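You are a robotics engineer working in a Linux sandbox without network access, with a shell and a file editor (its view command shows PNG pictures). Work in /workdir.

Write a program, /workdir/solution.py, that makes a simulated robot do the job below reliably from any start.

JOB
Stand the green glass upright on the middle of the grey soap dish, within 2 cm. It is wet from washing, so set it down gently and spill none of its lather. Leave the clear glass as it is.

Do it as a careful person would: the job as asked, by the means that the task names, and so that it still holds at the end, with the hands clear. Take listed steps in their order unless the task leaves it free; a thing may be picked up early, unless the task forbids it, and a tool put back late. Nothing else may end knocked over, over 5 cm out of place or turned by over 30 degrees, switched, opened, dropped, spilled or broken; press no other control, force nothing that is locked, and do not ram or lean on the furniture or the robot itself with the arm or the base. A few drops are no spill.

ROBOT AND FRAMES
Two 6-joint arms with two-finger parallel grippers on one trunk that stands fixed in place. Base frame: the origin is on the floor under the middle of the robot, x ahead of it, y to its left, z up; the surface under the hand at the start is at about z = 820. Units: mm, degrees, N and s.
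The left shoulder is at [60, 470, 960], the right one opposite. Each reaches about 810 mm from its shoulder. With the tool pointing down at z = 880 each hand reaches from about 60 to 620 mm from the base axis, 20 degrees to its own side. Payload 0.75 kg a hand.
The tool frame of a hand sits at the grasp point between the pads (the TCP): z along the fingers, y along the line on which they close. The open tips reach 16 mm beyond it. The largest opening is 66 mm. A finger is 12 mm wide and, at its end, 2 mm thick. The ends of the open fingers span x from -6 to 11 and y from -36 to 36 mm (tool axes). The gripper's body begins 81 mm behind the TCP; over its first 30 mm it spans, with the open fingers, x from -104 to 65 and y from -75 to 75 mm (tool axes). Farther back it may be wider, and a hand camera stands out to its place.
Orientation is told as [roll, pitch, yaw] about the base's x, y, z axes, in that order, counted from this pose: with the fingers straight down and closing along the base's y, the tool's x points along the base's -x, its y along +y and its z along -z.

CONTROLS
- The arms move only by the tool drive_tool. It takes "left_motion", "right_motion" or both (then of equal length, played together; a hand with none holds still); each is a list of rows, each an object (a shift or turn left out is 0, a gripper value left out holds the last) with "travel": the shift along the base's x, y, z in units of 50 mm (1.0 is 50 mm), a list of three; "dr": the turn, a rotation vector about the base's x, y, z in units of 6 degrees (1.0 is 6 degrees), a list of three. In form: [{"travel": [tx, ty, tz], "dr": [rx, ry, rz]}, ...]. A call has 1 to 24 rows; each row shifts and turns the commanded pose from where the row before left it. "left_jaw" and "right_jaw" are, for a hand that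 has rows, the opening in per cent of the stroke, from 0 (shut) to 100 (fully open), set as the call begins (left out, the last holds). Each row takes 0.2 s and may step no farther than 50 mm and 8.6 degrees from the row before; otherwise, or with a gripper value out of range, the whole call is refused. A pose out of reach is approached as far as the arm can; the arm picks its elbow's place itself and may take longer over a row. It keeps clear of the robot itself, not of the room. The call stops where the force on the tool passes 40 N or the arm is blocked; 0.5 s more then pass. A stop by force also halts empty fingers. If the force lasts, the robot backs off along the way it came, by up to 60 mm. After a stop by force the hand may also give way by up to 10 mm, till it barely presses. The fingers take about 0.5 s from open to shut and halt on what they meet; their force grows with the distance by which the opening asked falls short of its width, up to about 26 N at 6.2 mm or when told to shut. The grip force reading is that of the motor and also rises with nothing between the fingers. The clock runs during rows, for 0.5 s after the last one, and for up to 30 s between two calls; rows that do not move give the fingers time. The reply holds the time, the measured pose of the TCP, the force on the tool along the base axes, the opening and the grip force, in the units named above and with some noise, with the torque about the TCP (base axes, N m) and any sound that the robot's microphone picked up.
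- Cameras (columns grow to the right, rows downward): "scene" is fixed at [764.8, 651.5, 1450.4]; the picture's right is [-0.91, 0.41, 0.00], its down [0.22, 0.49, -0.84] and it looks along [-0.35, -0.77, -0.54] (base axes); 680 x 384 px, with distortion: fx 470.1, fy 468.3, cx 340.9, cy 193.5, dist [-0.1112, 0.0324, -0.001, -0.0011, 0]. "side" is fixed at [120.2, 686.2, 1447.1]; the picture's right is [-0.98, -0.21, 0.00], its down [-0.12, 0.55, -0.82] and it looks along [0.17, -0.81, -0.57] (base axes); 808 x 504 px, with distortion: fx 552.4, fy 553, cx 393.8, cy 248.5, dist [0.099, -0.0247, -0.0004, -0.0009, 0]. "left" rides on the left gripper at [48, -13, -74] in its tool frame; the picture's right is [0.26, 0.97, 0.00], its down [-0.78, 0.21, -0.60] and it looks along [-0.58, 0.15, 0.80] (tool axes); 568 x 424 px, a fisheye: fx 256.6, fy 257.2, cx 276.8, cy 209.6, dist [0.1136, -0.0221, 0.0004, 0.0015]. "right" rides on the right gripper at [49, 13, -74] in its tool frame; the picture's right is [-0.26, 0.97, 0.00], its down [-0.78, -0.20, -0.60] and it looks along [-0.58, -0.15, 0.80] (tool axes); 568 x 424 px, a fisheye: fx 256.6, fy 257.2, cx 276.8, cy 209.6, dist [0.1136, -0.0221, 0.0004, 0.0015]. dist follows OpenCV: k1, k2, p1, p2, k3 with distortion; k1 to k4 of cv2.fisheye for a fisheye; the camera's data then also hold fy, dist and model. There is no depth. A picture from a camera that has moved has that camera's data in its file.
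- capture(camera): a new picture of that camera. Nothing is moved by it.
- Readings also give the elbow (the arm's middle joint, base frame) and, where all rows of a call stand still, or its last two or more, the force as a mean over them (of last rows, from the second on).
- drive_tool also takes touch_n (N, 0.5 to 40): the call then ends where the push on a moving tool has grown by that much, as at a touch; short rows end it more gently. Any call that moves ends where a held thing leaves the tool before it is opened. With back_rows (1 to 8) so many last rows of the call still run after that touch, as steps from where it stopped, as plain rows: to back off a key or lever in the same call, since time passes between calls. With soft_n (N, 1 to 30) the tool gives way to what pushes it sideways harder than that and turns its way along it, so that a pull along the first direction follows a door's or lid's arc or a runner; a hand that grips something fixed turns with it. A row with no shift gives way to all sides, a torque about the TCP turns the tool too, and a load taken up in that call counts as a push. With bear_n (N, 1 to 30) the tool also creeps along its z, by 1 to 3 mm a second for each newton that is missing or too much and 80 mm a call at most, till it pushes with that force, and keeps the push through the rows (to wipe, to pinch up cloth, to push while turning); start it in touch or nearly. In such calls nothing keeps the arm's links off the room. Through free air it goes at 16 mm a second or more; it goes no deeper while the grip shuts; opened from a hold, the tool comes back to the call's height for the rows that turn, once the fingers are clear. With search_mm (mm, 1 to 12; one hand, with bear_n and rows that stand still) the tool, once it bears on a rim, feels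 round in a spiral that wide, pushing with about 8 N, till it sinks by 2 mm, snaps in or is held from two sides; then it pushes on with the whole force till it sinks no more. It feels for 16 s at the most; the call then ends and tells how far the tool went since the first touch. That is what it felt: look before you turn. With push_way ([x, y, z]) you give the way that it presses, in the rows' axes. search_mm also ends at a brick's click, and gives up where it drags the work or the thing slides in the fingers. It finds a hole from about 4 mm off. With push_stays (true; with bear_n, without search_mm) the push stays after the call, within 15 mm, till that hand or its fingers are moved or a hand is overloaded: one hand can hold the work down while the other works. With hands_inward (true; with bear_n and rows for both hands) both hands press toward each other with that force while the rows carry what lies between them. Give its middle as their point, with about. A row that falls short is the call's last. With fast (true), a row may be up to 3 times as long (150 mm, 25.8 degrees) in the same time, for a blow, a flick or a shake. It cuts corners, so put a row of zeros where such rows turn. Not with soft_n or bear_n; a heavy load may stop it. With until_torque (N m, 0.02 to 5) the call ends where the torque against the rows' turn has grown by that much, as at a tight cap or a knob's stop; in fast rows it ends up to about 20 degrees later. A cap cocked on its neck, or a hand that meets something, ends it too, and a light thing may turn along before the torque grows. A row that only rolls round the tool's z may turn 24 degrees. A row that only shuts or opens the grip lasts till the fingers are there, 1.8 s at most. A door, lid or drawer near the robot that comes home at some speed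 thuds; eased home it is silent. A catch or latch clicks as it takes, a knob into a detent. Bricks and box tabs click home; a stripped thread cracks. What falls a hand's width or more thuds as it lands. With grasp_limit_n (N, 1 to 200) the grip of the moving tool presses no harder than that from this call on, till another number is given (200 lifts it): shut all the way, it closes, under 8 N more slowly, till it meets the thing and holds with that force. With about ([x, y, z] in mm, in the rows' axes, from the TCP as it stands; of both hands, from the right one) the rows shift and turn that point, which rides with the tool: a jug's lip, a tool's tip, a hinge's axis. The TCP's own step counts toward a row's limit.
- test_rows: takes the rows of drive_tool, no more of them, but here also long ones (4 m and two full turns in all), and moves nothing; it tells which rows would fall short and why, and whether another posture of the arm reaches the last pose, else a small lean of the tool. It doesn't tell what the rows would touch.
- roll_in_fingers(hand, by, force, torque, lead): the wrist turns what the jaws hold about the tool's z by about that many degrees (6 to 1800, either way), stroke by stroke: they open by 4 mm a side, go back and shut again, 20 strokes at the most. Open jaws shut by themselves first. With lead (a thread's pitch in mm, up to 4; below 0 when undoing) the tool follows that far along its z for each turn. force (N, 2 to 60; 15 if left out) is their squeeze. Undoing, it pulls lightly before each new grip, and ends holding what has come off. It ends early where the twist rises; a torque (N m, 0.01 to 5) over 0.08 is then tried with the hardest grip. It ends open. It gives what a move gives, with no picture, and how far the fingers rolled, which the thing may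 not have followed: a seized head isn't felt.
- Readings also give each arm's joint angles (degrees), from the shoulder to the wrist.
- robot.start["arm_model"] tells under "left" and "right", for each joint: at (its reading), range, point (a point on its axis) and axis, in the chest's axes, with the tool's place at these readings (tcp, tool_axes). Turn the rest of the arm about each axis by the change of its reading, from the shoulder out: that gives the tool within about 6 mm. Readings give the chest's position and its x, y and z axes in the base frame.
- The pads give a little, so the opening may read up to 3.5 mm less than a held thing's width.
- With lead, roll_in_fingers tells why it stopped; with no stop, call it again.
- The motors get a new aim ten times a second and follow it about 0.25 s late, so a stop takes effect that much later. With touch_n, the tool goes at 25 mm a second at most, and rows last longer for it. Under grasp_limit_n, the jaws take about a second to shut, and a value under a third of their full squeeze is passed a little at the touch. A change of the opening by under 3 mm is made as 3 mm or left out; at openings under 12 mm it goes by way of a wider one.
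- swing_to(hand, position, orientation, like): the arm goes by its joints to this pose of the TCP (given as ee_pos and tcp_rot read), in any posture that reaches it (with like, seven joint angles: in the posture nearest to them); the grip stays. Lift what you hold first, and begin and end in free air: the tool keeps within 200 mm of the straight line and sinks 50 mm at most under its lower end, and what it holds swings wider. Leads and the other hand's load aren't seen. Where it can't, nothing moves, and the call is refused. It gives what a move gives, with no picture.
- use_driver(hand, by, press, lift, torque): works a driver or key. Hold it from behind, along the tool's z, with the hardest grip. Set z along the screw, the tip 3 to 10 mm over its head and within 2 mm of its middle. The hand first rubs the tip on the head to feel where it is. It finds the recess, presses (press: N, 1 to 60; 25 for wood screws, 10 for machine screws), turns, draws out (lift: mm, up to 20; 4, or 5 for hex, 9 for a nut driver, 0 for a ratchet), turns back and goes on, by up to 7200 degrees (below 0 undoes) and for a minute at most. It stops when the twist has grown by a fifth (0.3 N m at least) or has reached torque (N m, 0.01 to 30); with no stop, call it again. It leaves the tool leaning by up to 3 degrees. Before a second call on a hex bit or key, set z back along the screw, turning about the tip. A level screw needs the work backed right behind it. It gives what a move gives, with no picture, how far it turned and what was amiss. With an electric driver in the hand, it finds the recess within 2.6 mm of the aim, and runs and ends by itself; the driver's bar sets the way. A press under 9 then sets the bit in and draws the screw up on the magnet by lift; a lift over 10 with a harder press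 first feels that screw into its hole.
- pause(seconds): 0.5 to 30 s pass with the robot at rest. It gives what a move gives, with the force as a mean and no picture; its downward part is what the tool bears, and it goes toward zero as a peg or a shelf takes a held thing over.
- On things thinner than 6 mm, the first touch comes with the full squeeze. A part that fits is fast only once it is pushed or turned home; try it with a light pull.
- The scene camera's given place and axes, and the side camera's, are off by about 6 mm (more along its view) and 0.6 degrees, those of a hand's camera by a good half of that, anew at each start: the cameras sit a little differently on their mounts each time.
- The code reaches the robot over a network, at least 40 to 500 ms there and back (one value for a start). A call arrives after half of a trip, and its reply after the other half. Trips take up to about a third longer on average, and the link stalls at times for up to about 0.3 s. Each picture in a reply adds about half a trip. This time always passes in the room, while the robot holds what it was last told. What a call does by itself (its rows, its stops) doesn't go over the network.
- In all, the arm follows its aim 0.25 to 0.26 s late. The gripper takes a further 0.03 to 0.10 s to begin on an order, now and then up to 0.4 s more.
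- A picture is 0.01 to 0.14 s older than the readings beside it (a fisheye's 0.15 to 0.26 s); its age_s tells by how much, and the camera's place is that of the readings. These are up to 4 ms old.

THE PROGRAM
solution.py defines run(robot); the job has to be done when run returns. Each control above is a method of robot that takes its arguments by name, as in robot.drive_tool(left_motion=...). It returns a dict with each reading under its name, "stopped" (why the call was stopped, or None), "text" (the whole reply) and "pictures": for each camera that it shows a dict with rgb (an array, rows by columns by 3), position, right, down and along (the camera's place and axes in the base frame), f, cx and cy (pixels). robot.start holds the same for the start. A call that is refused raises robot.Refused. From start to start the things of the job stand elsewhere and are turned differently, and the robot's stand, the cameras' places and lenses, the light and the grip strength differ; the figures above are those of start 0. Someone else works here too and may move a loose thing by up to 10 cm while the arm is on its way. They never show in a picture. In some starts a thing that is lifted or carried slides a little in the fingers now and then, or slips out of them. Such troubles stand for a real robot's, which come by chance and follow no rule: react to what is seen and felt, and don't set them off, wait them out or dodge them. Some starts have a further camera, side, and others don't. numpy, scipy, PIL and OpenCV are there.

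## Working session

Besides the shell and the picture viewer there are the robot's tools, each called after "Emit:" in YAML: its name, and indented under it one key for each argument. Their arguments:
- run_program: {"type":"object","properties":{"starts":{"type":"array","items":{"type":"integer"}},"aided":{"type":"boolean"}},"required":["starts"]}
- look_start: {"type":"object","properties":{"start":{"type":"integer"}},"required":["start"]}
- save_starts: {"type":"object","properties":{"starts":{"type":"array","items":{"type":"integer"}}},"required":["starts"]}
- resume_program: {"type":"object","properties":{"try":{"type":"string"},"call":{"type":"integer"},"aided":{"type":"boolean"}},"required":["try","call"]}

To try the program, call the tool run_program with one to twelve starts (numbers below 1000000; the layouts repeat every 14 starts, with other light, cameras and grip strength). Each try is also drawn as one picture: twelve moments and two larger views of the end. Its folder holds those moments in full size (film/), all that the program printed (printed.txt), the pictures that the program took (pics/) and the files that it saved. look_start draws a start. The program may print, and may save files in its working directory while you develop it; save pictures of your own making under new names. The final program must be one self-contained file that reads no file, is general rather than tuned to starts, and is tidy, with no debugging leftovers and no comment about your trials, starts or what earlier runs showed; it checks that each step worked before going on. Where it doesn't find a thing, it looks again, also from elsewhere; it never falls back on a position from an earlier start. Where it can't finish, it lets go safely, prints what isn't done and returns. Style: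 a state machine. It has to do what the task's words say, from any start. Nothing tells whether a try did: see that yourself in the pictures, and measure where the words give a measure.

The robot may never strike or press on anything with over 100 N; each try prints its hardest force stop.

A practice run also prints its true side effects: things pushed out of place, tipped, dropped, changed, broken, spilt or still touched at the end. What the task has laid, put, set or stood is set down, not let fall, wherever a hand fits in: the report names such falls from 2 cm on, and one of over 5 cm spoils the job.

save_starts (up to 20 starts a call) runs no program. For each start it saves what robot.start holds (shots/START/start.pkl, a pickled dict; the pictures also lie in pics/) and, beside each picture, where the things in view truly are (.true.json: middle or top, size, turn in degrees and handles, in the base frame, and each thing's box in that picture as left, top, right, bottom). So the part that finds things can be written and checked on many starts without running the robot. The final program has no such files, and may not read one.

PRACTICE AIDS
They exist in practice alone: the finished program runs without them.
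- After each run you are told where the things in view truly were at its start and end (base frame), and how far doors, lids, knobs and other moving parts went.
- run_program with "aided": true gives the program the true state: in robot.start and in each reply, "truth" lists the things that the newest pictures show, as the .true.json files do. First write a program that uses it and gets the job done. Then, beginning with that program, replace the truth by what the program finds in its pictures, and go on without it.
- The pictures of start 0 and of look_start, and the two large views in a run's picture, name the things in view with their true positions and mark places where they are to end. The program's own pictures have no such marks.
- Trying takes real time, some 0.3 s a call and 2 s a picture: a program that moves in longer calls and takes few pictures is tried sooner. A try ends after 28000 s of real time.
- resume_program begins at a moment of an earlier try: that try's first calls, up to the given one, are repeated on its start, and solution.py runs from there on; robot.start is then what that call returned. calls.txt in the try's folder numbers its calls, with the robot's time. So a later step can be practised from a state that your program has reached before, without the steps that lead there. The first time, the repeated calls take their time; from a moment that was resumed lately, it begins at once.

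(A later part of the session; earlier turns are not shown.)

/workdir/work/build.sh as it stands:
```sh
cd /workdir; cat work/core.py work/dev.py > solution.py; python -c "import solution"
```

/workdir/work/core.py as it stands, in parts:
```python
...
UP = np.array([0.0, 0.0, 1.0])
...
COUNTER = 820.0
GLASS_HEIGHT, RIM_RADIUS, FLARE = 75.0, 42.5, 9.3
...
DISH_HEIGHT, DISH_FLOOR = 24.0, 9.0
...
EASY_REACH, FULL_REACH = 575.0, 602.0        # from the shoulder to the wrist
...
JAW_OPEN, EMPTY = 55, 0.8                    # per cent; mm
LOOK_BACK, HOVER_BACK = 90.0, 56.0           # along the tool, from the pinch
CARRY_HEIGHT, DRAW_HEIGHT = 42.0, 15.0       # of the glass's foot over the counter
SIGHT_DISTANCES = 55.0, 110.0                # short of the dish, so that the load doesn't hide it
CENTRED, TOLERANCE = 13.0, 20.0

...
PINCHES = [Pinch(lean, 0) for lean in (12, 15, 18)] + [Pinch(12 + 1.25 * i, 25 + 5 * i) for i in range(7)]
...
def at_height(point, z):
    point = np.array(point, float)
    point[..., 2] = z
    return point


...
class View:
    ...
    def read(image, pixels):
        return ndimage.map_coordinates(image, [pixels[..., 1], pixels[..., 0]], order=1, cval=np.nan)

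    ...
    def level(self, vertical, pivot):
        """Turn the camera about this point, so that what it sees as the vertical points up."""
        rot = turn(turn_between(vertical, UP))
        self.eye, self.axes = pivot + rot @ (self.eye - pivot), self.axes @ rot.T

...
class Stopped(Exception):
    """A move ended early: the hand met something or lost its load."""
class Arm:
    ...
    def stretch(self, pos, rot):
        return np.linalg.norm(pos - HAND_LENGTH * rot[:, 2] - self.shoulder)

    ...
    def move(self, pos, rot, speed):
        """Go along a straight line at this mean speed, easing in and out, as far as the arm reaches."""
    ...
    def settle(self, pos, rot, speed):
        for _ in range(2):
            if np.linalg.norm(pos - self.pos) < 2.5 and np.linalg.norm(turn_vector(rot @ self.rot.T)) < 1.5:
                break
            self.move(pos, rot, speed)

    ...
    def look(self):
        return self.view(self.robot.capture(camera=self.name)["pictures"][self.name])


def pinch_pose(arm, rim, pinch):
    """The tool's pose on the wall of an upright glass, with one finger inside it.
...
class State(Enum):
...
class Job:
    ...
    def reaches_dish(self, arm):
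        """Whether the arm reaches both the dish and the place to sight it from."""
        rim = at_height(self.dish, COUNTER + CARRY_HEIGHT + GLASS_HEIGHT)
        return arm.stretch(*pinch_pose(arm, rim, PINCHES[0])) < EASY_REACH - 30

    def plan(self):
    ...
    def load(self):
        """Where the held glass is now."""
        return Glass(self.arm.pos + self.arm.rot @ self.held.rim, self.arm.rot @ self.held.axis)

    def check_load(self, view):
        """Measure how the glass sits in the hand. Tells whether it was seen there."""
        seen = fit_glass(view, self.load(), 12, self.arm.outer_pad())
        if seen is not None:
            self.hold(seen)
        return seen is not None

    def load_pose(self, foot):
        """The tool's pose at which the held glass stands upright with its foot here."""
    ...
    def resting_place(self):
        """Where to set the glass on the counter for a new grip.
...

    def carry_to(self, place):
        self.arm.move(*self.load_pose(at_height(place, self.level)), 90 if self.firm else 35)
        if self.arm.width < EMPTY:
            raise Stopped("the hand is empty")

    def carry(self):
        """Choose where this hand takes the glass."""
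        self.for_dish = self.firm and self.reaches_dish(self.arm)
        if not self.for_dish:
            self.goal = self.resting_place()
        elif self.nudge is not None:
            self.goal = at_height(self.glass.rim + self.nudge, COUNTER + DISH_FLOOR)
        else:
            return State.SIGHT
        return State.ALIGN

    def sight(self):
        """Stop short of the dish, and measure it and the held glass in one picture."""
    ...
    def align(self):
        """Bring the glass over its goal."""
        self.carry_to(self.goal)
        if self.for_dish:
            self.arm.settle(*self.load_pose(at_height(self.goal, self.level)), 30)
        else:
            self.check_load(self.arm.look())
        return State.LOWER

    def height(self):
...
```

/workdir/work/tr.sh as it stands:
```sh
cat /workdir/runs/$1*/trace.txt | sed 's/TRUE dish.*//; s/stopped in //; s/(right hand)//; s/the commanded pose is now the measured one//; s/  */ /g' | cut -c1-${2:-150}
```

View /workdir/runs/033_start90/film.png

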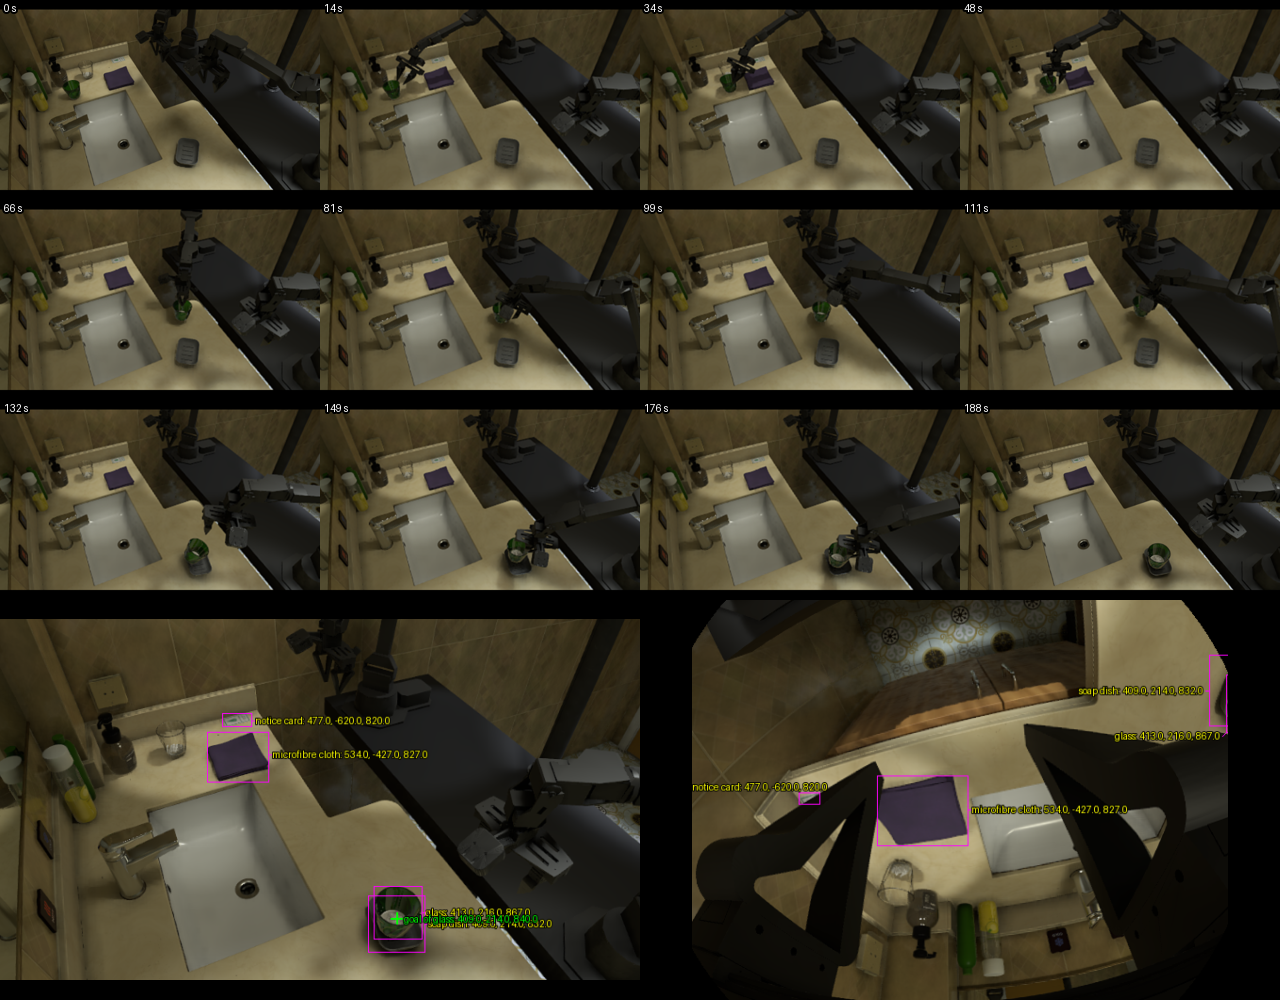

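```bash
cd /workdir && cp work/core.py work/core_v4.py && python - <<'EOF'
p='work/core.py'
s=open(p).read()
def rep(old,new):
    global s
    assert s.count(old)==1, old
    s=s.replace(old,new)
rep("""CARRY_HEIGHT, DRAW_HEIGHT = 42.0, 15.0       # of the glass's foot over the counter
""","""CARRY_HEIGHT, DRAW_HEIGHT = 42.0, 15.0       # of the glass's foot over the counter
CLEARANCE = 36.0                             # over the dish's rim, with room for the glass to slide
""")
rep("""        rim = at_height(self.dish, COUNTER + CARRY_HEIGHT + GLASS_HEIGHT)
        return arm.stretch(*pinch_pose(arm, rim, PINCHES[0])) < EASY_REACH - 30
""","""        rim = at_height(self.dish, COUNTER + DISH_HEIGHT + CLEARANCE + GLASS_HEIGHT)
        return arm.stretch(*pinch_pose(arm, rim, PINCHES[0])) < EASY_REACH - 25
""")
rep("""    def carry_to(self, place):
        self.arm.move(*self.load_pose(at_height(place, self.level)), 90 if self.firm else 35)
        if self.arm.width < EMPTY:
            raise Stopped("the hand is empty")
""","""    def carry_to(self, place):
        \"\"\"Take the glass to a place at its level. If it hangs too low, raise it before it goes sideways.\"\"\"
        arm = self.arm
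        low = self.load_pose(at_height(self.load().rim, self.level))[0][2] - arm.pos[2]
        if self.firm and low > 12:
            arm.move(arm.pos + UP * low, arm.rot, 40)
        arm.move(*self.load_pose(at_height(place, self.level)), 90 if self.firm else 35)
        if arm.width < EMPTY:
            raise Stopped("the hand is empty")
""")
rep("""        if not self.for_dish:
            self.goal = self.resting_place()
        elif self.nudge is not None:
            self.goal = at_height(self.glass.rim + self.nudge, COUNTER + DISH_FLOOR)
        else:
            return State.SIGHT
        return State.ALIGN
""","""        if not self.for_dish:
            self.goal = self.resting_place()
            return State.ALIGN
        self.level = COUNTER + DISH_HEIGHT + CLEARANCE
        if self.nudge is None:
            return State.SIGHT
        self.goal = at_height(self.glass.rim + self.nudge, COUNTER + DISH_FLOOR)
        return State.ALIGN
""")
rep("""        \"\"\"Bring the glass over its goal.\"\"\"
        self.carry_to(self.goal)
        if self.for_dish:
            self.arm.settle(*self.load_pose(at_height(self.goal, self.level)), 30)
        else:
            self.check_load(self.arm.look())
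        return State.LOWER
""","""        \"\"\"Bring the glass over its goal, and see whether it has slid on the way.\"\"\"
        self.carry_to(self.goal)
        if self.for_dish:
            self.arm.settle(*self.load_pose(at_height(self.goal, self.level)), 30)
        self.check_load(self.arm.look())
        return State.LOWER
""")
open(p,'w').write(s)
EOF
awk 'length>120{print FILENAME": "FNR": "length}' work/core.py; sh work/build.sh
```

```text
(no output)
```

Emit:
run_program:
  starts: [90,63,65,25,30,73]
  aided: true

```text
start 90: the program ran to its end; ended at 140 s after 100 calls; force stops 2, the hardest at 40 N; side effects: none; picture: runs/034_start90/film.png
truly, at the start (base frame, mm): glass middle [786.0, -393.0, 857.0], turned -138.0 degrees; soap dish middle [422.0, 159.0, 832.0], turned -126.0 degrees; microfibre cloth middle [534.0, -427.0, 827.0], its own corners [[467.0, -348.0, 821.0], [465.0, -361.0, 823.0], [461.0, -359.0, 827.0], [472.0, -351.0, 831.0]], 27% lying open; notice card middle [477.0, -620.0, 820.0], turned -90.0 degrees
truly, at the end (base frame, mm): glass middle [422.0, 163.0, 867.0], turned -74.0 degrees; soap dish middle [422.0, 159.0, 832.0], turned -126.0 degrees; white lid middle [585.0, 445.0, 1030.0], turned -60.0 degrees; water bottle middle [585.0, 445.0, 926.0], turned -60.0 degrees; microfibre cloth middle [534.0, -427.0, 827.0], its own corners [[467.0, -348.0, 821.0], [465.0, -361.0, 823.0], [461.0, -359.0, 827.0], [472.0, -351.0, 831.0]], 27% lying open; dish soap pump middle [673.0, 499.0, 991.0], slid to -0.0 (shut 0.0, open 15.0); notice card middle [477.0, -620.0, 820.0], turned -90.0 degrees
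truly, parts that move: dish soap pump slides from 0 (shut) to 15 (open) mm: -0 at the start, -0 to -0 on the way, -0 at the end; top right drawer slides from 0 (shut) to 380 (open) mm: 0 at the start, 0 to 0 on the way, 0 at the end; tap lever turns from 0 (shut) to 25 (open) degrees: -0 at the start, -0 to -0 on the way, -0 at the end; drain stopper turns from 0 (shut) to 90 (open) degrees: 90 at the start, 90 to 90 on the way, 90 at the end; temperature lever turns from -45 (shut) to 45 (open) degrees: -3 at the start, -3 to -3 on the way, -3 at the end; foam soap pump slides from 0 (shut) to 15 (open) mm: -0 at the start, -0 to -0 on the way, -0 at the end; socket lid turns from 0 (shut) to 100 (open) degrees: -0 at the start, -0 to -0 on the way, -0 at the end
The green glass stands on the soap dish, 4 mm from its middle.

start 63: the program ran to its end; ended at 119 s after 81 calls; force stops 0; side effects: none; picture: runs/034_start63/film.png
truly, at the start (base frame, mm): glass middle [734.0, -397.0, 857.0], turned -80.0 degrees; soap dish middle [423.0, 261.0, 832.0], turned -18.0 degrees; microfibre cloth middle [584.0, -427.0, 827.0], its own corners [[517.0, -348.0, 821.0], [515.0, -361.0, 823.0], [511.0, -359.0, 827.0], [522.0, -351.0, 831.0]], 27% lying open; white lid middle [635.0, 445.0, 1030.0], turned -60.0 degrees
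truly, at the end (base frame, mm): glass middle [426.0, 263.0, 867.0], turned -1.0 degrees; soap dish middle [423.0, 261.0, 832.0], turned -18.0 degrees; white lid middle [635.0, 445.0, 1030.0], turned -60.0 degrees; water bottle middle [635.0, 445.0, 926.0], turned -60.0 degrees; microfibre cloth middle [584.0, -427.0, 827.0], its own corners [[517.0, -348.0, 821.0], [515.0, -361.0, 823.0], [511.0, -359.0, 827.0], [522.0, -351.0, 831.0]], 27% lying open
truly, parts that move: drain stopper turns from 0 (shut) to 90 (open) degrees: 90 at the start, 90 to 90 on the way, 90 at the end; tap lever turns from 0 (shut) to 25 (open) degrees: -0 at the start, -0 to -0 on the way, -0 at the end; foam soap pump slides from 0 (shut) to 15 (open) mm: -0 at the start, -0 to -0 on the way, -0 at the end; temperature lever turns from -45 (shut) to 45 (open) degrees: -3 at the start, -3 to -3 on the way, -3 at the end; socket lid turns from 0 (shut) to 100 (open) degrees: -0 at the start, -0 to -0 on the way, -0 at the end; dish soap pump slides from 0 (shut) to 15 (open) mm: -0 at the start, -0 to -0 on the way, -0 at the end
The green glass stands on the soap dish, 5 mm from its middle.

start 65: the program ran to its end; ended at 137 s after 78 calls; force stops 0; side effects: none; picture: runs/034_start65/film.png
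truly, at the start (base frame, mm): glass middle [761.0, -399.0, 857.0], turned 164.0 degrees; soap dish middle [424.0, 213.0, 832.0], turned 16.0 degrees
truly, at the end (base frame, mm): glass middle [425.0, 217.0, 867.0], turned -120.0 degrees; soap dish middle [424.0, 213.0, 832.0], turned 16.0 degrees; white lid middle [635.0, 445.0, 1030.0], turned -60.0 degrees; water bottle middle [635.0, 445.0, 926.0], turned -60.0 degrees; microfibre cloth middle [584.0, -427.0, 827.0], its own corners [[517.0, -348.0, 821.0], [515.0, -361.0, 823.0], [511.0, -359.0, 827.0], [522.0, -351.0, 831.0]], 27% lying open
truly, parts that move: drain stopper turns from 0 (shut) to 90 (open) degrees: 90 at the start, 90 to 90 on the way, 90 at the end; tap lever turns from 0 (shut) to 25 (open) degrees: -0 at the start, -0 to -0 on the way, -0 at the end; temperature lever turns from -45 (shut) to 45 (open) degrees: -3 at the start, -3 to -3 on the way, -3 at the end; foam soap pump slides from 0 (shut) to 15 (open) mm: -0 at the start, -0 to -0 on the way, -0 at the end; socket lid turns from 0 (shut) to 100 (open) degrees: -0 at the start, -0 to -0 on the way, -0 at the end; dish soap pump slides from 0 (shut) to 15 (open) mm: -0 at the start, -0 to -0 on the way, -0 at the end
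The green glass stands on the soap dish, 5 mm from its middle.

start 25: the program ran to its end; ended at 120 s after 78 calls; force stops 0; side effects: none; picture: runs/034_start25/film.png
truly, at the start (base frame, mm): glass middle [731.0, -375.0, 857.0], turned -164.0 degrees; soap dish middle [305.0, 147.0, 832.0], turned 67.0 degrees; microfibre cloth middle [534.0, -427.0, 827.0], its own corners [[467.0, -348.0, 821.0], [465.0, -361.0, 823.0], [461.0, -359.0, 827.0], [472.0, -351.0, 831.0]], 27% lying open; glass middle [685.0, -518.0, 862.0], turned -90.0 degrees; notice card middle [477.0, -620.0, 820.0], turned -90.0 degrees; foam soap pump middle [839.0, -509.0, 980.0], slid to -0.0 (shut 0.0, open 15.0)
truly, at the end (base frame, mm): glass middle [306.0, 147.0, 867.0], turned -108.0 degrees; soap dish middle [305.0, 147.0, 832.0], turned 67.0 degrees; white lid middle [585.0, 445.0, 1030.0], turned -60.0 degrees; water bottle middle [585.0, 445.0, 926.0], turned -60.0 degrees; microfibre cloth middle [534.0, -427.0, 827.0], its own corners [[467.0, -348.0, 821.0], [465.0, -361.0, 823.0], [461.0, -359.0, 827.0], [472.0, -351.0, 831.0]], 27% lying open; dish soap pump middle [673.0, 499.0, 991.0], slid to -0.0 (shut 0.0, open 15.0); notice card middle [477.0, -620.0, 820.0], turned -90.0 degrees; top right drawer middle [431.0, 420.0, 664.0], slid to 0.0 (shut 0.0, open 380.0)
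truly, parts that move: foam soap pump slides from 0 (shut) to 15 (open) mm: -0 at the start, -0 to -0 on the way, -0 at the end; dish soap pump slides from 0 (shut) to 15 (open) mm: -0 at the start, -0 to -0 on the way, -0 at the end; tap lever turns from 0 (shut) to 25 (open) degrees: -0 at the start, -0 to -0 on the way, -0 at the end; temperature lever turns from -45 (shut) to 45 (open) degrees: -3 at the start, -3 to -3 on the way, -3 at the end; socket lid turns from 0 (shut) to 100 (open) degrees: -0 at the start, -0 to -0 on the way, -0 at the end; drain stopper turns from 0 (shut) to 90 (open) degrees: 90 at the start, 90 to 90 on the way, 90 at the end; top right drawer slides from 0 (shut) to 380 (open) mm: 0 at the start, 0 to 0 on the way, 0 at the end
The green glass stands on the soap dish, 1 mm from its middle.

start 30: the program ran to its end; ended at 97 s after 55 calls; force stops 0; side effects: none; picture: runs/034_start30/film.png
truly, at the start (base frame, mm): glass middle [704.0, -426.0, 857.0], turned -179.0 degrees; soap dish middle [402.0, 137.0, 832.0], turned 97.0 degrees; microfibre cloth middle [534.0, -427.0, 827.0], its own corners [[467.0, -348.0, 821.0], [465.0, -361.0, 823.0], [461.0, -359.0, 827.0], [472.0, -351.0, 831.0]], 27% lying open; notice card middle [477.0, -620.0, 820.0], turned -90.0 degrees
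truly, at the end (base frame, mm): glass middle [404.0, 135.0, 867.0], turned -106.0 degrees; soap dish middle [402.0, 137.0, 832.0], turned 97.0 degrees; white lid middle [585.0, 445.0, 1030.0], turned -60.0 degrees; water bottle middle [585.0, 445.0, 926.0], turned -60.0 degrees; microfibre cloth middle [534.0, -427.0, 827.0], its own corners [[467.0, -348.0, 821.0], [465.0, -361.0, 823.0], [461.0, -359.0, 827.0], [472.0, -351.0, 831.0]], 27% lying open; dish soap pump middle [673.0, 499.0, 991.0], slid to -0.0 (shut 0.0, open 15.0); notice card middle [477.0, -620.0, 820.0], turned -90.0 degrees; top right drawer middle [431.0, 420.0, 664.0], slid to 0.0 (shut 0.0, open 380.0)
truly, parts that move: dish soap pump slides from 0 (shut) to 15 (open) mm: -0 at the start, -0 to -0 on the way, -0 at the end; top right drawer slides from 0 (shut) to 380 (open) mm: 0 at the start, 0 to 0 on the way, 0 at the end; foam soap pump slides from 0 (shut) to 15 (open) mm: -0 at the start, -0 to -0 on the way, -0 at the end; socket lid turns from 0 (shut) to 100 (open) degrees: -0 at the start, -0 to -0 on the way, -0 at the end; tap lever turns from 0 (shut) to 25 (open) degrees: -0 at the start, -0 to -0 on the way, -0 at the end; temperature lever turns from -45 (shut) to 45 (open) degrees: -3 at the start, -3 to -3 on the way, -3 at the end; drain stopper turns from 0 (shut) to 90 (open) degrees: 90 at the start, 90 to 90 on the way, 90 at the end
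The green glass stands on the soap dish, 5 mm from its middle.

start 73: the program ran to its end; ended at 280 s after 166 calls; force stops 0; side effects: none; picture: runs/034_start73/film.png
truly, at the start (base frame, mm): glass middle [710.0, -373.0, 857.0], turned 57.0 degrees; soap dish middle [340.0, 200.0, 832.0], turned 180.0 degrees; white lid middle [585.0, 445.0, 1030.0], turned -60.0 degrees; microfibre cloth middle [534.0, -427.0, 827.0], its own corners [[467.0, -348.0, 821.0], [465.0, -361.0, 823.0], [461.0, -359.0, 827.0], [472.0, -351.0, 831.0]], 27% lying open; water bottle middle [585.0, 445.0, 926.0], turned -60.0 degrees
truly, at the end (base frame, mm): glass middle [338.0, 200.0, 867.0], turned 122.0 degrees; soap dish middle [340.0, 200.0, 832.0], turned 180.0 degrees; white lid middle [585.0, 445.0, 1030.0], turned -60.0 degrees; water bottle middle [585.0, 445.0, 926.0], turned -60.0 degrees; microfibre cloth middle [534.0, -427.0, 827.0], its own corners [[467.0, -348.0, 821.0], [465.0, -361.0, 823.0], [461.0, -359.0, 827.0], [472.0, -351.0, 831.0]], 27% lying open; dish soap pump middle [673.0, 499.0, 991.0], slid to -0.0 (shut 0.0, open 15.0); top right drawer middle [431.0, 420.0, 664.0], slid to 0.0 (shut 0.0, open 380.0); notice card middle [477.0, -620.0, 820.0], turned -90.0 degrees
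truly, parts that move: dish soap pump slides from 0 (shut) to 15 (open) mm: -0 at the start, -0 to -0 on the way, -0 at the end; top right drawer slides from 0 (shut) to 380 (open) mm: 0 at the start, 0 to 0 on the way, 0 at the end; foam soap pump slides from 0 (shut) to 15 (open) mm: -0 at the start, -0 to -0 on the way, -0 at the end; socket lid turns from 0 (shut) to 100 (open) degrees: -0 at the start, -0 to -0 on the way, -0 at the end; tap lever turns from 0 (shut) to 25 (open) degrees: -0 at the start, -0 to -0 on the way, -0 at the end; temperature lever turns from -45 (shut) to 45 (open) degrees: -3 at the start, -3 to -3 on the way, -3 at the end; drain stopper turns from 0 (shut) to 90 (open) degrees: 90 at the start, 90 to 90 on the way, 90 at the end
The green glass stands on the soap dish, 2 mm from its middle.
```

```bash
cd /workdir && sh work/tr.sh 034_start73 135 | grep -v "cap \|goal\|HOVER\|STRADDLE\|CARRY\|PLAN" | head -150; echo; sh work/tr.sh 034_start90 135 | tail -22
```

```text
 0.0 SURVEY
 3.6 APPROACH right [ 310.2 -170.7 1074. ] w 65.9 pinch (18, 0) elbow 79
 7.3 glass q0.90 mid [ 708.5 -375.8 850.4] axis [ 0.9 -0.7] d [ 1.1 -12.2 -6.6]
 10.0 glass q0.88 mid [ 709.5 -375.8 851.3] axis [ 1. -0.8] d [ 1.1 -0.1 0.9]
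 13.2 glass q0.87 mid [ 710.9 -376. 851.9] axis [ 1. -0.7] d [ 1.4 -0. 0.6]
 13.2 GRIP right [ 681.4 -380.8 868.1] w 36.0 pinch (18, 0) elbow 50
 17.7 LIFT right [ 679.2 -380.1 865. ] w 3.8 pinch (18, 0) elbow 50
 17.7 held [ -0.2 40. -17.4] [ -1. 9.3 -56.5]
 20.4 glass q0.43 NONE
 20.4 ALIGN right [ 677.9 -380.1 906.1] w 3.8 pinch (18, 0) elbow 45
 23.7 glass q0.60 mid [ 697.7 -373.5 870.3] axis [-1. 0.3] d [-0.5 3.1 -1.5]
 23.7 LOWER right [ 661.8 -381.7 885.3] w 3.8 pinch (18, 0) elbow 42
 31.4 RELEASE right [ 661.8 -386.8 867.5] w 3.8 pinch (18, 0) elbow 45
 31.4 off [ 0.8 -0.9 0.5]
 36.8 APPROACH right [ 647.5 -392.4 957.2] w 36.8 pinch (15, 0) elbow 39
 38.6 glass q0.89 mid [ 696.8 -377. 850.7] axis [ 0.9 -0.6] d [ 0.2 1.7 -1.9]
 41.3 glass q0.92 mid [ 697.8 -377.5 851.6] axis [ 1.1 -0.7] d [ 1.1 -0.6 0.9]
 44.9 glass q0.89 mid [ 699.4 -378. 852.1] axis [ 1.1 -0.8] d [ 1.7 -0.6 0.5]
 44.9 GRIP right [ 664.9 -383. 867.5] w 36.8 pinch (15, 0) elbow 52
 49.5 LIFT right [ 663.6 -383.7 863.9] w 3.7 pinch (15, 0) elbow 53
 49.5 held [ -0.5 40.1 -17.4] [ -1. 9.3 -56.5]
 52.1 glass q0.42 NONE
 52.1 ALIGN right [ 663.2 -384.1 904.9] w 3.5 pinch (15, 0) elbow 47
 55.2 glass q0.44 NONE
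 55.2 LOWER right [ 660.1 -382.8 885.6] w 3.5 pinch (15, 0) elbow 43
 59.2 RELEASE right [ 661.2 -384. 877.3] w 3.5 pinch (15, 0) elbow 42
 59.2 off [ 0.9 -0.3 11.2]
 64.5 APPROACH right [ 650.5 -383.9 976.2] w 36.6 pinch (15, 0) elbow 29
 66.6 glass q0.88 mid [ 698. -376.3 850.4] axis [ 0.5 -0.4] d [ 0.9 2.8 -13. ]
 69.4 glass q0.92 mid [ 698.5 -376.8 851.5] axis [ 1.1 -0.8] d [ 0.9 -0.7 1.1]
 72.9 glass q0.88 mid [ 700.1 -377.5 852.1] axis [ 1.2 -0.9] d [ 1.7 -0.8 0.5]
 75.0 GRIP right [ 667.4 -383.1 866.8] w 36.6 pinch (15, 0) elbow 50
 78.8 LIFT right [ 668.1 -382.9 867.3] w 3.4 pinch (15, 0) elbow 50
 78.8 held [ 0.3 40.2 -18.4] [ -1. 9.3 -56.5]
 81.4 glass q0.42 NONE
 81.4 ALIGN right [ 668.7 -382.5 908.6] w 3.4 pinch (15, 0) elbow 44
 84.7 glass q0.42 NONE
 84.7 LOWER right [ 660.5 -383.8 885.2] w 3.4 pinch (15, 0) elbow 43
 88.7 RELEASE right [ 661.1 -383.4 876.7] w 3.4 pinch (15, 0) elbow 43
 88.7 off [ 0.7 0.8 11.7]
 94.2 APPROACH right [ 648.7 -386.6 967.3] w 36.5 pinch (15, 0) elbow 34
 96.1 glass q0.86 mid [ 696.8 -374.2 850.7] axis [ 0.7 -0.6] d [ 0.2 3.4 -13.1]
 99.0 glass q0.93 mid [ 697.4 -374.6 851.3] axis [ 1. -0.6] d [ 0.8 -0.3 0.5]
 102.5 glass q0.91 mid [ 699.4 -375.5 852.2] axis [ 0.8 -0.5] d [ 1.9 -0.8 0.9]
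 102.5 GRIP right [ 665.2 -380.7 867. ] w 36.5 pinch (15, 0) elbow 52
 107.7 LIFT right [ 663. -381.5 863.7] w 2.6 pinch (15, 0) elbow 53
 107.7 held [ -0.6 40.6 -17.9] [ -0.8 9.3 -56.5]
 110.4 glass q0.42 NONE
 110.4 ALIGN right [ 662.5 -381.7 903. ] w 2.6 pinch (15, 0) elbow 47
 113.5 glass q0.45 mid [ 697.6 -372.8 870. ] axis [-2.8 2. ] d [-0.7 3.7 -1.9]
 113.5 LOWER right [ 660.1 -380.3 884.9] w 2.4 pinch (15, 0) elbow 43
 117.6 RELEASE right [ 660.2 -385.1 878.3] w 2.4 pinch (15, 0) elbow 40
 117.6 off [ 0.6 -1.7 10. ]
 123.6 APPROACH right [ 648.9 -391. 971.2] w 36.5 pinch (15, 0) elbow 28
 125.6 glass q0.90 mid [ 693.9 -375.4 850.8] axis [ 0.8 -0.6] d [ -2.4 1.9 -11.6]
 128.3 glass q0.91 mid [ 694.8 -375.8 851.4] axis [ 0.9 -0.5] d [ 1. -0.4 0.7]
 131.6 glass q0.88 mid [ 696.7 -376.2 852.2] axis [ 1. -0.6] d [ 1.9 -0.5 0.8]
 131.6 GRIP right [ 662.5 -383.1 867.8] w 36.5 pinch (15, 0) elbow 54
 136.1 LIFT right [ 662.3 -384.3 867.7] w 2.2 pinch (15, 0) elbow 53
 136.1 held [ 1.3 40.8 -17.2] [ -0.8 9.3 -56.5]
 138.8 glass q0.53 mid [ 701.7 -378.9 885.4] axis [-4.8 2.1] d [ 1.8 0.8 -10.2]
 138.8 ALIGN right [ 661.8 -385. 907. ] w 2.2 pinch (15, 0) elbow 47
 141.7 glass q0.73 mid [ 696.3 -374.5 875.4] axis [-0.8 -1.6] d [-0.6 0.1 2.5]
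 141.7 LOWER right [ 658.7 -382.7 896.7] w 2.2 pinch (15, 0) elbow 43
 149.3 RELEASE right [ 659.3 -383.1 875.2] w 2.2 pinch (15, 0) elbow 44
 149.3 off [1.1 0.7 1.4]
 154.7 APPROACH right [ 646.3 -387.3 966.3] w 36.3 pinch (15, 0) elbow 37
 156.7 glass q0.89 mid [ 695.7 -373.4 850.9] axis [ 0.9 -0.7] d [-0.2 2.2 -2.5]
 159.4 glass q0.93 mid [ 696.7 -373.9 851.3] axis [ 1. -0.5] d [ 1. -0.4 0.4]
 162.9 glass q0.89 mid [ 698.6 -374.5 852. ] axis [ 1.1 -0.6] d [ 2. -0.8 0.7]
 165.1 GRIP right [ 665.9 -381. 866. ] w 36.3 pinch (15, 0) elbow 50
 169.3 LIFT right [ 665.4 -381.4 863.7] w 2.4 pinch (15, 0) elbow 51
 169.3 held [ 1. 40.7 -19. ] [ -0.9 9.3 -56.5]
 172.0 glass q0.56 mid [ 701. -374.3 887.5] axis [-2.8 0.8] d [ 0.1 2.1 -7.3]
 172.0 ALIGN right [ 664.6 -381.8 904.5] w 2.4 pinch (15, 0) elbow 45
 180.3 glass q0.72 mid [381. 5. 904.7] axis [-2.9 -2.1] d [ 0.5 0.9 -1.1]
 180.3 LOWER right [360.1 -28.3 923.9] w 2.4 pinch (15, 0) elbow 74
 192.9 RELEASE right [362.2 -34.4 873.4] w 2.4 pinch (15, 0) elbow 77
 192.9 off [ 3.4 -0.9 -4.7]
 201.6 APPROACH left [ 298.7 311.1 1066.8] w 65.9 pinch (12, 0) elbow 104
 204.8 glass q0.94 mid [381.9 5.7 853.6] axis [-1.8 -0.3] d [-0.8 7.5 0.9]
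 207.1 glass q0.96 mid [380.9 5. 853.1] axis [-1.6 -0.4] d [-0.8 -0.7 -0.5]
 210.6 glass q1.01 mid [379.3 4.3 853.5] axis [-2. -0.9] d [-1.9 -1.1 0.4]
 210.6 GRIP left [358.8 32. 866.3] w 36.0 pinch (12, 0) elbow 81
 215.2 LIFT left [355.6 33.8 864.4] w 2.9 pinch (12, 0) elbow 81
 215.2 held [ 0.2 -40.5 -19.2] [ 2.3 -9.3 -56.5]
 217.9 glass q0.39 NONE
 217.9 ALIGN left [352.6 35.6 905.1] w 2.7 pinch (12, 0) elbow 77
 220.9 glass q0.43 NONE
 220.9 LOWER left [356.6 33.8 879.9] w 2.7 pinch (12, 0) elbow 79
 227.3 RELEASE left [358.5 33. 873.7] w 2.6 pinch (12, 0) elbow 81
 227.3 off [ 2.3 -1.7 9. ]
 232.8 APPROACH left [349. 49.7 964. ] w 36.6 pinch (12, 0) elbow 78
 234.4 glass q0.91 mid [384.8 -1.5 853.2] axis [-1.7 -0.4] d [ 5.2 -5.6 -10.1]
 237.3 glass q0.95 mid [383.2 -2.8 853.4] axis [-1.9 -0.5] d [-1.7 -1.4 0.2]
 240.8 glass q0.99 mid [380.4 -3.4 853.7] axis [-1.1 -0.7] d [-2.3 -0.7 0.3]
 240.8 GRIP left [361.2 26.5 868.7] w 36.6 pinch (12, 0) elbow 78
 245.5 LIFT left [360.5 26.7 868.1] w 2.6 pinch (12, 0) elbow 78
 245.5 held [ 1.8 -40.6 -17. ] [ 1.4 -9.3 -56.5]
 248.1 glass q0.80 mid [383.9 -5.3 888.5] axis [-6.1 -0.6] d [-0.3 -2. -9.7]
 248.1 SIGHT left [361.3 27.7 911.4] w 2.6 pinch (12, 0) elbow 74
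 254.1 glass q0.81 mid [364.2 151.5 927.7] axis [-1.5 0.5] d [-0.3 1. 1.6]
 254.1 dish [337.3 199.2 841.7] share 0.47
 254.1 ALIGN left [339. 179.9 949. ] w 2.6 pinch (12, 0) elbow 107
 258.4 glass q0.82 mid [336.2 199.6 909.3] axis [-1. 0.6] d [ 1.4 -0.5 -5.6]
 258.4 LOWER left [309.4 228. 936.1] w 2.2 pinch (12, 0) elbow 120
 268.1 RELEASE left [311.1 228.7 890.9] w 2.2 pinch (12, 0) elbow 125
 268.1 off [-0. -0.3 -1.5]
 273.5 VERIFY left [298.8 242.3 985.1] w 36.3 pinch (12, 0) elbow 118
 275.4 glass q0.77 mid [345.2 205.1 862.8] axis [-2.1 -0.8] d [ 6.8 3.9 -1.6]
 275.4 dish [345.8 204.4 839.1] share 0.42
 275.4 FINISH left [ 281.6 240.1 1046.7] w 65.9 pinch (12, 0) elbow 110
 279.7 END

 111.6 held [ 1.4 -40.4 -14.6] [ 2.9 -9.3 -56.5]
 113.8 cap 105 left TRUE glass [347.0, -11.0, 894.0] tilt 1 
 113.8 glass q0.62 mid [340.4 -21.7 895.7] axis [-3.9 0.3] d [-4.2 -0.5 3.7]
 113.8 CARRY left [324.8 12. 908.3] w 2.9 pinch (12, 0) elbow 75
 113.8 SIGHT left [324.8 12. 908.3] w 2.9 pinch (12, 0) elbow 75
 118.5 cap 109 left TRUE glass [463.0, 126.0, 919.0] tilt 4 
 118.5 glass q0.82 mid [458.9 117.5 918.8] axis [-2.8 1.5] d [ 1.4 1. -0.9]
 118.5 dish [416.4 155.4 845.9] share 0.54
 118.5 ALIGN left [433.5 144.6 931.1] w 2.6 pinch (12, 0) elbow 86
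 118.5 goal [416.4 155.4 829. ] held [ 3.6 -39.6 -17.5] [ 0.6 -9.3 -56.5] off [-39.3 38.4 -52.7]
 122.8 cap 115 left TRUE glass [425.0, 166.0, 917.0] tilt 3 
 122.8 glass q0.82 mid [421.2 158. 917.2] axis [-2.7 1.5] d [0. 0.1 0. ]
 122.8 LOWER left [395.5 184.7 929.6] w 2.6 pinch (12, 0) elbow 100
 122.8 goal [416.4 155.4 829. ] held [ 3.5 -39.6 -17.6] [ 0.4 -9.2 -56.5] off [ -1.4 -1.8 -51.2]
 130.4 RELEASE left [392.9 180.9 879.4] w 2.6 pinch (12, 0) elbow 105
 130.4 off [-1.3 -2. 0.9]
 135.0 VERIFY left [379.2 190.2 974.9] w 36.7 pinch (12, 0) elbow 100
 136.6 cap 127 left TRUE glass [422.0, 163.0, 867.0] tilt 0 
 136.6 glass q0.61 mid [427.6 153.5 868.5] axis [-4.5 -0.3] d [ 8.3 -1.7 1.2]
 136.6 dish [423.3 150.5 845. ] share 0.55
 136.6 FINISH left [ 357.1 193.8 1048.9] w 65.5 pinch (12, 0) elbow 92
 140.1 END
```

```bash
cd /workdir && sh work/tr.sh 034_start73 135 | grep -A4 " LIFT" | cut -c1-110 | head -60; cat work/rep.py; cat work/g5.py; cat work/gset.py
```

```text
 17.7 LIFT right [ 679.2 -380.1 865. ] w 3.8 pinch (18, 0) elbow 50
 17.7 held [ -0.2 40. -17.4] [ -1. 9.3 -56.5]
 20.4 cap 14 right TRUE glass [713.0, -369.0, 901.0] tilt 8 
 20.4 glass q0.43 NONE
 20.4 CARRY right [ 677.9 -380.1 906.1] w 3.8 pinch (18, 0) elbow 45
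--
 49.5 LIFT right [ 663.6 -383.7 863.9] w 3.7 pinch (15, 0) elbow 53
 49.5 held [ -0.5 40.1 -17.4] [ -1. 9.3 -56.5]
 52.1 cap 39 right TRUE glass [698.0, -373.0, 901.0] tilt 6 
 52.1 glass q0.42 NONE
 52.1 CARRY right [ 663.2 -384.1 904.9] w 3.5 pinch (15, 0) elbow 47
--
 78.8 LIFT right [ 668.1 -382.9 867.3] w 3.4 pinch (15, 0) elbow 50
 78.8 held [ 0.3 40.2 -18.4] [ -1. 9.3 -56.5]
 81.4 cap 62 right TRUE glass [704.0, -371.0, 903.0] tilt 7 
 81.4 glass q0.42 NONE
 81.4 CARRY right [ 668.7 -382.5 908.6] w 3.4 pinch (15, 0) elbow 44
--
 107.7 LIFT right [ 663. -381.5 863.7] w 2.6 pinch (15, 0) elbow 53
 107.7 held [ -0.6 40.6 -17.9] [ -0.8 9.3 -56.5]
 110.4 cap 84 right TRUE glass [697.0, -370.0, 899.0] tilt 7 
 110.4 glass q0.42 NONE
 110.4 CARRY right [ 662.5 -381.7 903. ] w 2.6 pinch (15, 0) elbow 47
--
 136.1 LIFT right [ 662.3 -384.3 867.7] w 2.2 pinch (15, 0) elbow 53
 136.1 held [ 1.3 40.8 -17.2] [ -0.8 9.3 -56.5]
 138.8 cap 106 right TRUE glass [699.0, -374.0, 894.0] tilt 5 
 138.8 glass q0.53 mid [ 701.7 -378.9 885.4] axis [-4.8 2.1] d [ 1.8 0.8 -10.2]
 138.8 CARRY right [ 661.8 -385. 907. ] w 2.2 pinch (15, 0) elbow 47
--
 169.3 LIFT right [ 665.4 -381.4 863.7] w 2.4 pinch (15, 0) elbow 51
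 169.3 held [ 1. 40.7 -19. ] [ -0.9 9.3 -56.5]
 172.0 cap 132 right TRUE glass [701.0, -371.0, 893.0] tilt 7 
 172.0 glass q0.56 mid [ 701. -374.3 887.5] axis [-2.8 0.8] d [ 0.1 2.1 -7.3]
 172.0 CARRY right [ 664.6 -381.8 904.5] w 2.4 pinch (15, 0) elbow 45
--
 215.2 LIFT left [355.6 33.8 864.4] w 2.9 pinch (12, 0) elbow 81
 215.2 held [ 0.2 -40.5 -19.2] [ 2.3 -9.3 -56.5]
 217.9 cap 162 left TRUE glass [370.0, 4.0, 889.0] tilt 5 
 217.9 glass q0.39 NONE
 217.9 CARRY left [352.6 35.6 905.1] w 2.7 pinch (12, 0) elbow 77
--
 245.5 LIFT left [360.5 26.7 868.1] w 2.6 pinch (12, 0) elbow 78
 245.5 held [ 1.8 -40.6 -17. ] [ 1.4 -9.3 -56.5]
 248.1 cap 186 left TRUE glass [380.0, -4.0, 893.0] tilt 3 
 248.1 glass q0.80 mid [383.9 -5.3 888.5] axis [-6.1 -0.6] d [-0.3 -2. -9.7]
 248.1 CARRY left [361.3 27.7 911.4] w 2.6 pinch (12, 0) elbow 74
"""replay the fits of a run with the current core; usage: rep.py RUN [all|none|dish|n,n,..] [scale]"""
import sys,glob,pickle,time; sys.path.insert(0,'/workdir/work')
import core; from core import *; from mont import mont
np.set_printoptions(precision=1,suppress=True)
def fits(run):
    st,log=pickle.load(open(glob.glob(f'/workdir/runs/{run}*')[0]+'/log.pkl','rb'))
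    class F: start=st
    arms={h:Arm(F,h) for h in('left','right')}
    for i,e in enumerate(log):
        if e[0]=='capture': pic=list(e[2]['pictures'].values())[0]; k=i+1; tr=e[2].get('truth',[]); h=e[1]['camera']
        if e[0]=='drive_tool':
            for a in arms.values(): a.update(e[2])
        if e[0].startswith('fit_'):
            v=arms[h].view(pic)
            if e[0]=='fit_dish': v.hidden|=np.unpackbits(e[1][1])[:v.hidden.size].reshape(v.hidden.shape)
            yield k,e[0],v,e[1][2],e[1][3],e[2],tr,arms[h]
def dots(im,v,P,col,r=1):
    for u in v.project(P): cv2.circle(im,(int(round(u[0])),int(round(u[1]))),r,col,-1)
def draw(v,kind,res,guess):
    im=(255*(v.rgb/255.)**0.7).astype(np.uint8); im[cv2.Canny(v.hidden*255,50,100)>0]=(0,160,255)
    if kind=='fit_glass':
        dots(im,v,guess[0]+spokes(guess[1],24)*RIM_RADIUS,(255,255,0))
        if res: dots(im,v,res.rim+spokes(res.axis,40)*RIM_RADIUS,(255,0,0)); dots(im,v,res.rim-res.axis*LATHER_DEPTH+spokes(res.axis,24)*LATHER_RADIUS,(255,0,255))
    elif res is not None: dots(im,v,res[None],(255,0,0),3)
    return im
if __name__=='__main__':
    sel=sys.argv[2]; sc=float(sys.argv[3]) if len(sys.argv)>3 else 0.7; ims=[]
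    for run in sys.argv[1].split(','):
      for k,kind,v,guess,reach,old,tr,arm in fits(run):
        if not(sel=='all' or sel=='none' and old is None or sel=='dish' and kind=='fit_dish' or str(k) in sel.split(',')): continue
        res=fit_glass(v,Glass(*guess),reach,Pad(arm.pos+arm.side*arm.rot[:,1]*arm.width/2,-arm.side*arm.rot[:,1]) if arm.width<15 else None) if kind=='fit_glass' else fit_dish(v,guess,reach)
        im=cv2.resize(draw(v,kind,res,guess),None,fx=sc,fy=sc,interpolation=cv2.INTER_AREA); cv2.putText(im,f'{run[:3]} {k}',(3,15),0,0.5,(255,255,0),1); ims.append(im)
    mont(ims[:16],max(1,int(1700/ims[0].shape[1])),'/workdir/work/o.png'); print(len(ims))
import sys,importlib,types,pickle,numpy as np,multiprocessing as mp
src=open('core.py').read()
V={'base':[],
 'rb':[("light, shade = view.brightness(), -view","light, shade = view.brightness((0.6,0,0.4)), -view")],
 'r':[("light, shade = view.brightness(), -view","light, shade = view.brightness((0.6,0.15,0.25)), -view")],
 'lean':[("    return close * visible_mean(","    close /= 1 + (np.linalg.norm(off_pad(*glass)) / 5) ** 2\n    return close * visible_mean(")],
 'stiff':[("0.5 * (np.degrees(lean) - FLARE)","0.8 * (np.degrees(lean) - FLARE - 1)")],
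}
V['rb+lean']=V['rb']+V['lean']; V['r+lean']=V['r']+V['lean']
G=pickle.load(open('gset.pkl','rb'))
def build(name):
    s=src
    for a,b in V[name]: assert a in s,a; s=s.replace(a,b)
    s=s.replace("return glass if quality > 0.45 else None","return glass, quality")
    m=types.ModuleType('c'); exec(s,m.__dict__); return m
def one(i):
    o=G[i]; v=M.View.__new__(M.View); v.__dict__.update(o['view']); v.rgb=v.rgb.astype(np.float32)
    n=-o['side']*o['rot'][:,1]; pad=M.Pad(o['pos']-n*o['width']/2,n); g=M.Glass(*o['guess'])
    g,q=M.fit_glass(v,M.seated(g,pad) if o['kind']=='lift' else g,12,pad)
    if g is None: return 99,0
    return np.linalg.norm(g.rim-37.5*g.axis-o['tg']['centre']-o['stand'][0]),q
for name in sys.argv[1:]:
    M=build(name); I=[i for i,o in enumerate(G) if o['kind']=='lift']
    R=np.array(mp.get_context('fork').Pool(2).map(one,I)); ok=R[:,1]>0.45; e=R[ok,0]
    print(name,'none',(~ok).sum(),'err of those',R[~ok,0].round(),'median %.2f p90 %.2f >6: %d max %.1f q %.2f'%(np.median(e),np.percentile(e,90),(e>6).sum(),e.max(),R[:,1].mean()),flush=True)
import sys,glob,pickle; from rep import *
out=[]
for d in sorted(glob.glob('/workdir/runs/01[5-9]*')+glob.glob('/workdir/runs/0[23]*')):
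    run=d.split('/')[-1]
    try: st,log=pickle.load(open(d+'/log.pkl','rb'))
    except Exception as e: continue
    class F: start=st
    if 'arm_model' not in st: continue
    arms={h:Arm(F,h) for h in('left','right')}
    for i,e in enumerate(log):
        if e[0]=='capture': pic=list(e[2]['pictures'].values())[0]; k=i+1; tr=e[2].get('truth',[]); h=e[1]['camera']
        if e[0]=='drive_tool':
            for a in arms.values(): a.update(e[2])
        if e[0]=='fit_glass':
            a=arms[h]; v=a.view(pic); v.rgb=v.rgb.astype(np.uint8)
            tg=[t for t in tr if t['name']=='glass' and t['size'][2]==75]
            if not tg: continue
            if a.width>15:
                if e[2] is not None: g=Glass(*e[2]); stand=(g.rim-37.5*g.axis-tg[0]['centre'],g.axis); n=0
                kind='stand'
            else: n+=1; kind='lift' if n==1 else 'later'
            out.append(dict(run=run,k=k,kind=kind,view=v.__dict__,guess=e[1][2],reach=e[1][3],old=e[2],stand=stand,tg=tg[0],pos=a.pos,rot=a.rot,width=a.width,side=a.side))
pickle.dump(out,open('gset.pkl','wb')); print(len(out),Counter(o['kind'] for o in out))
```

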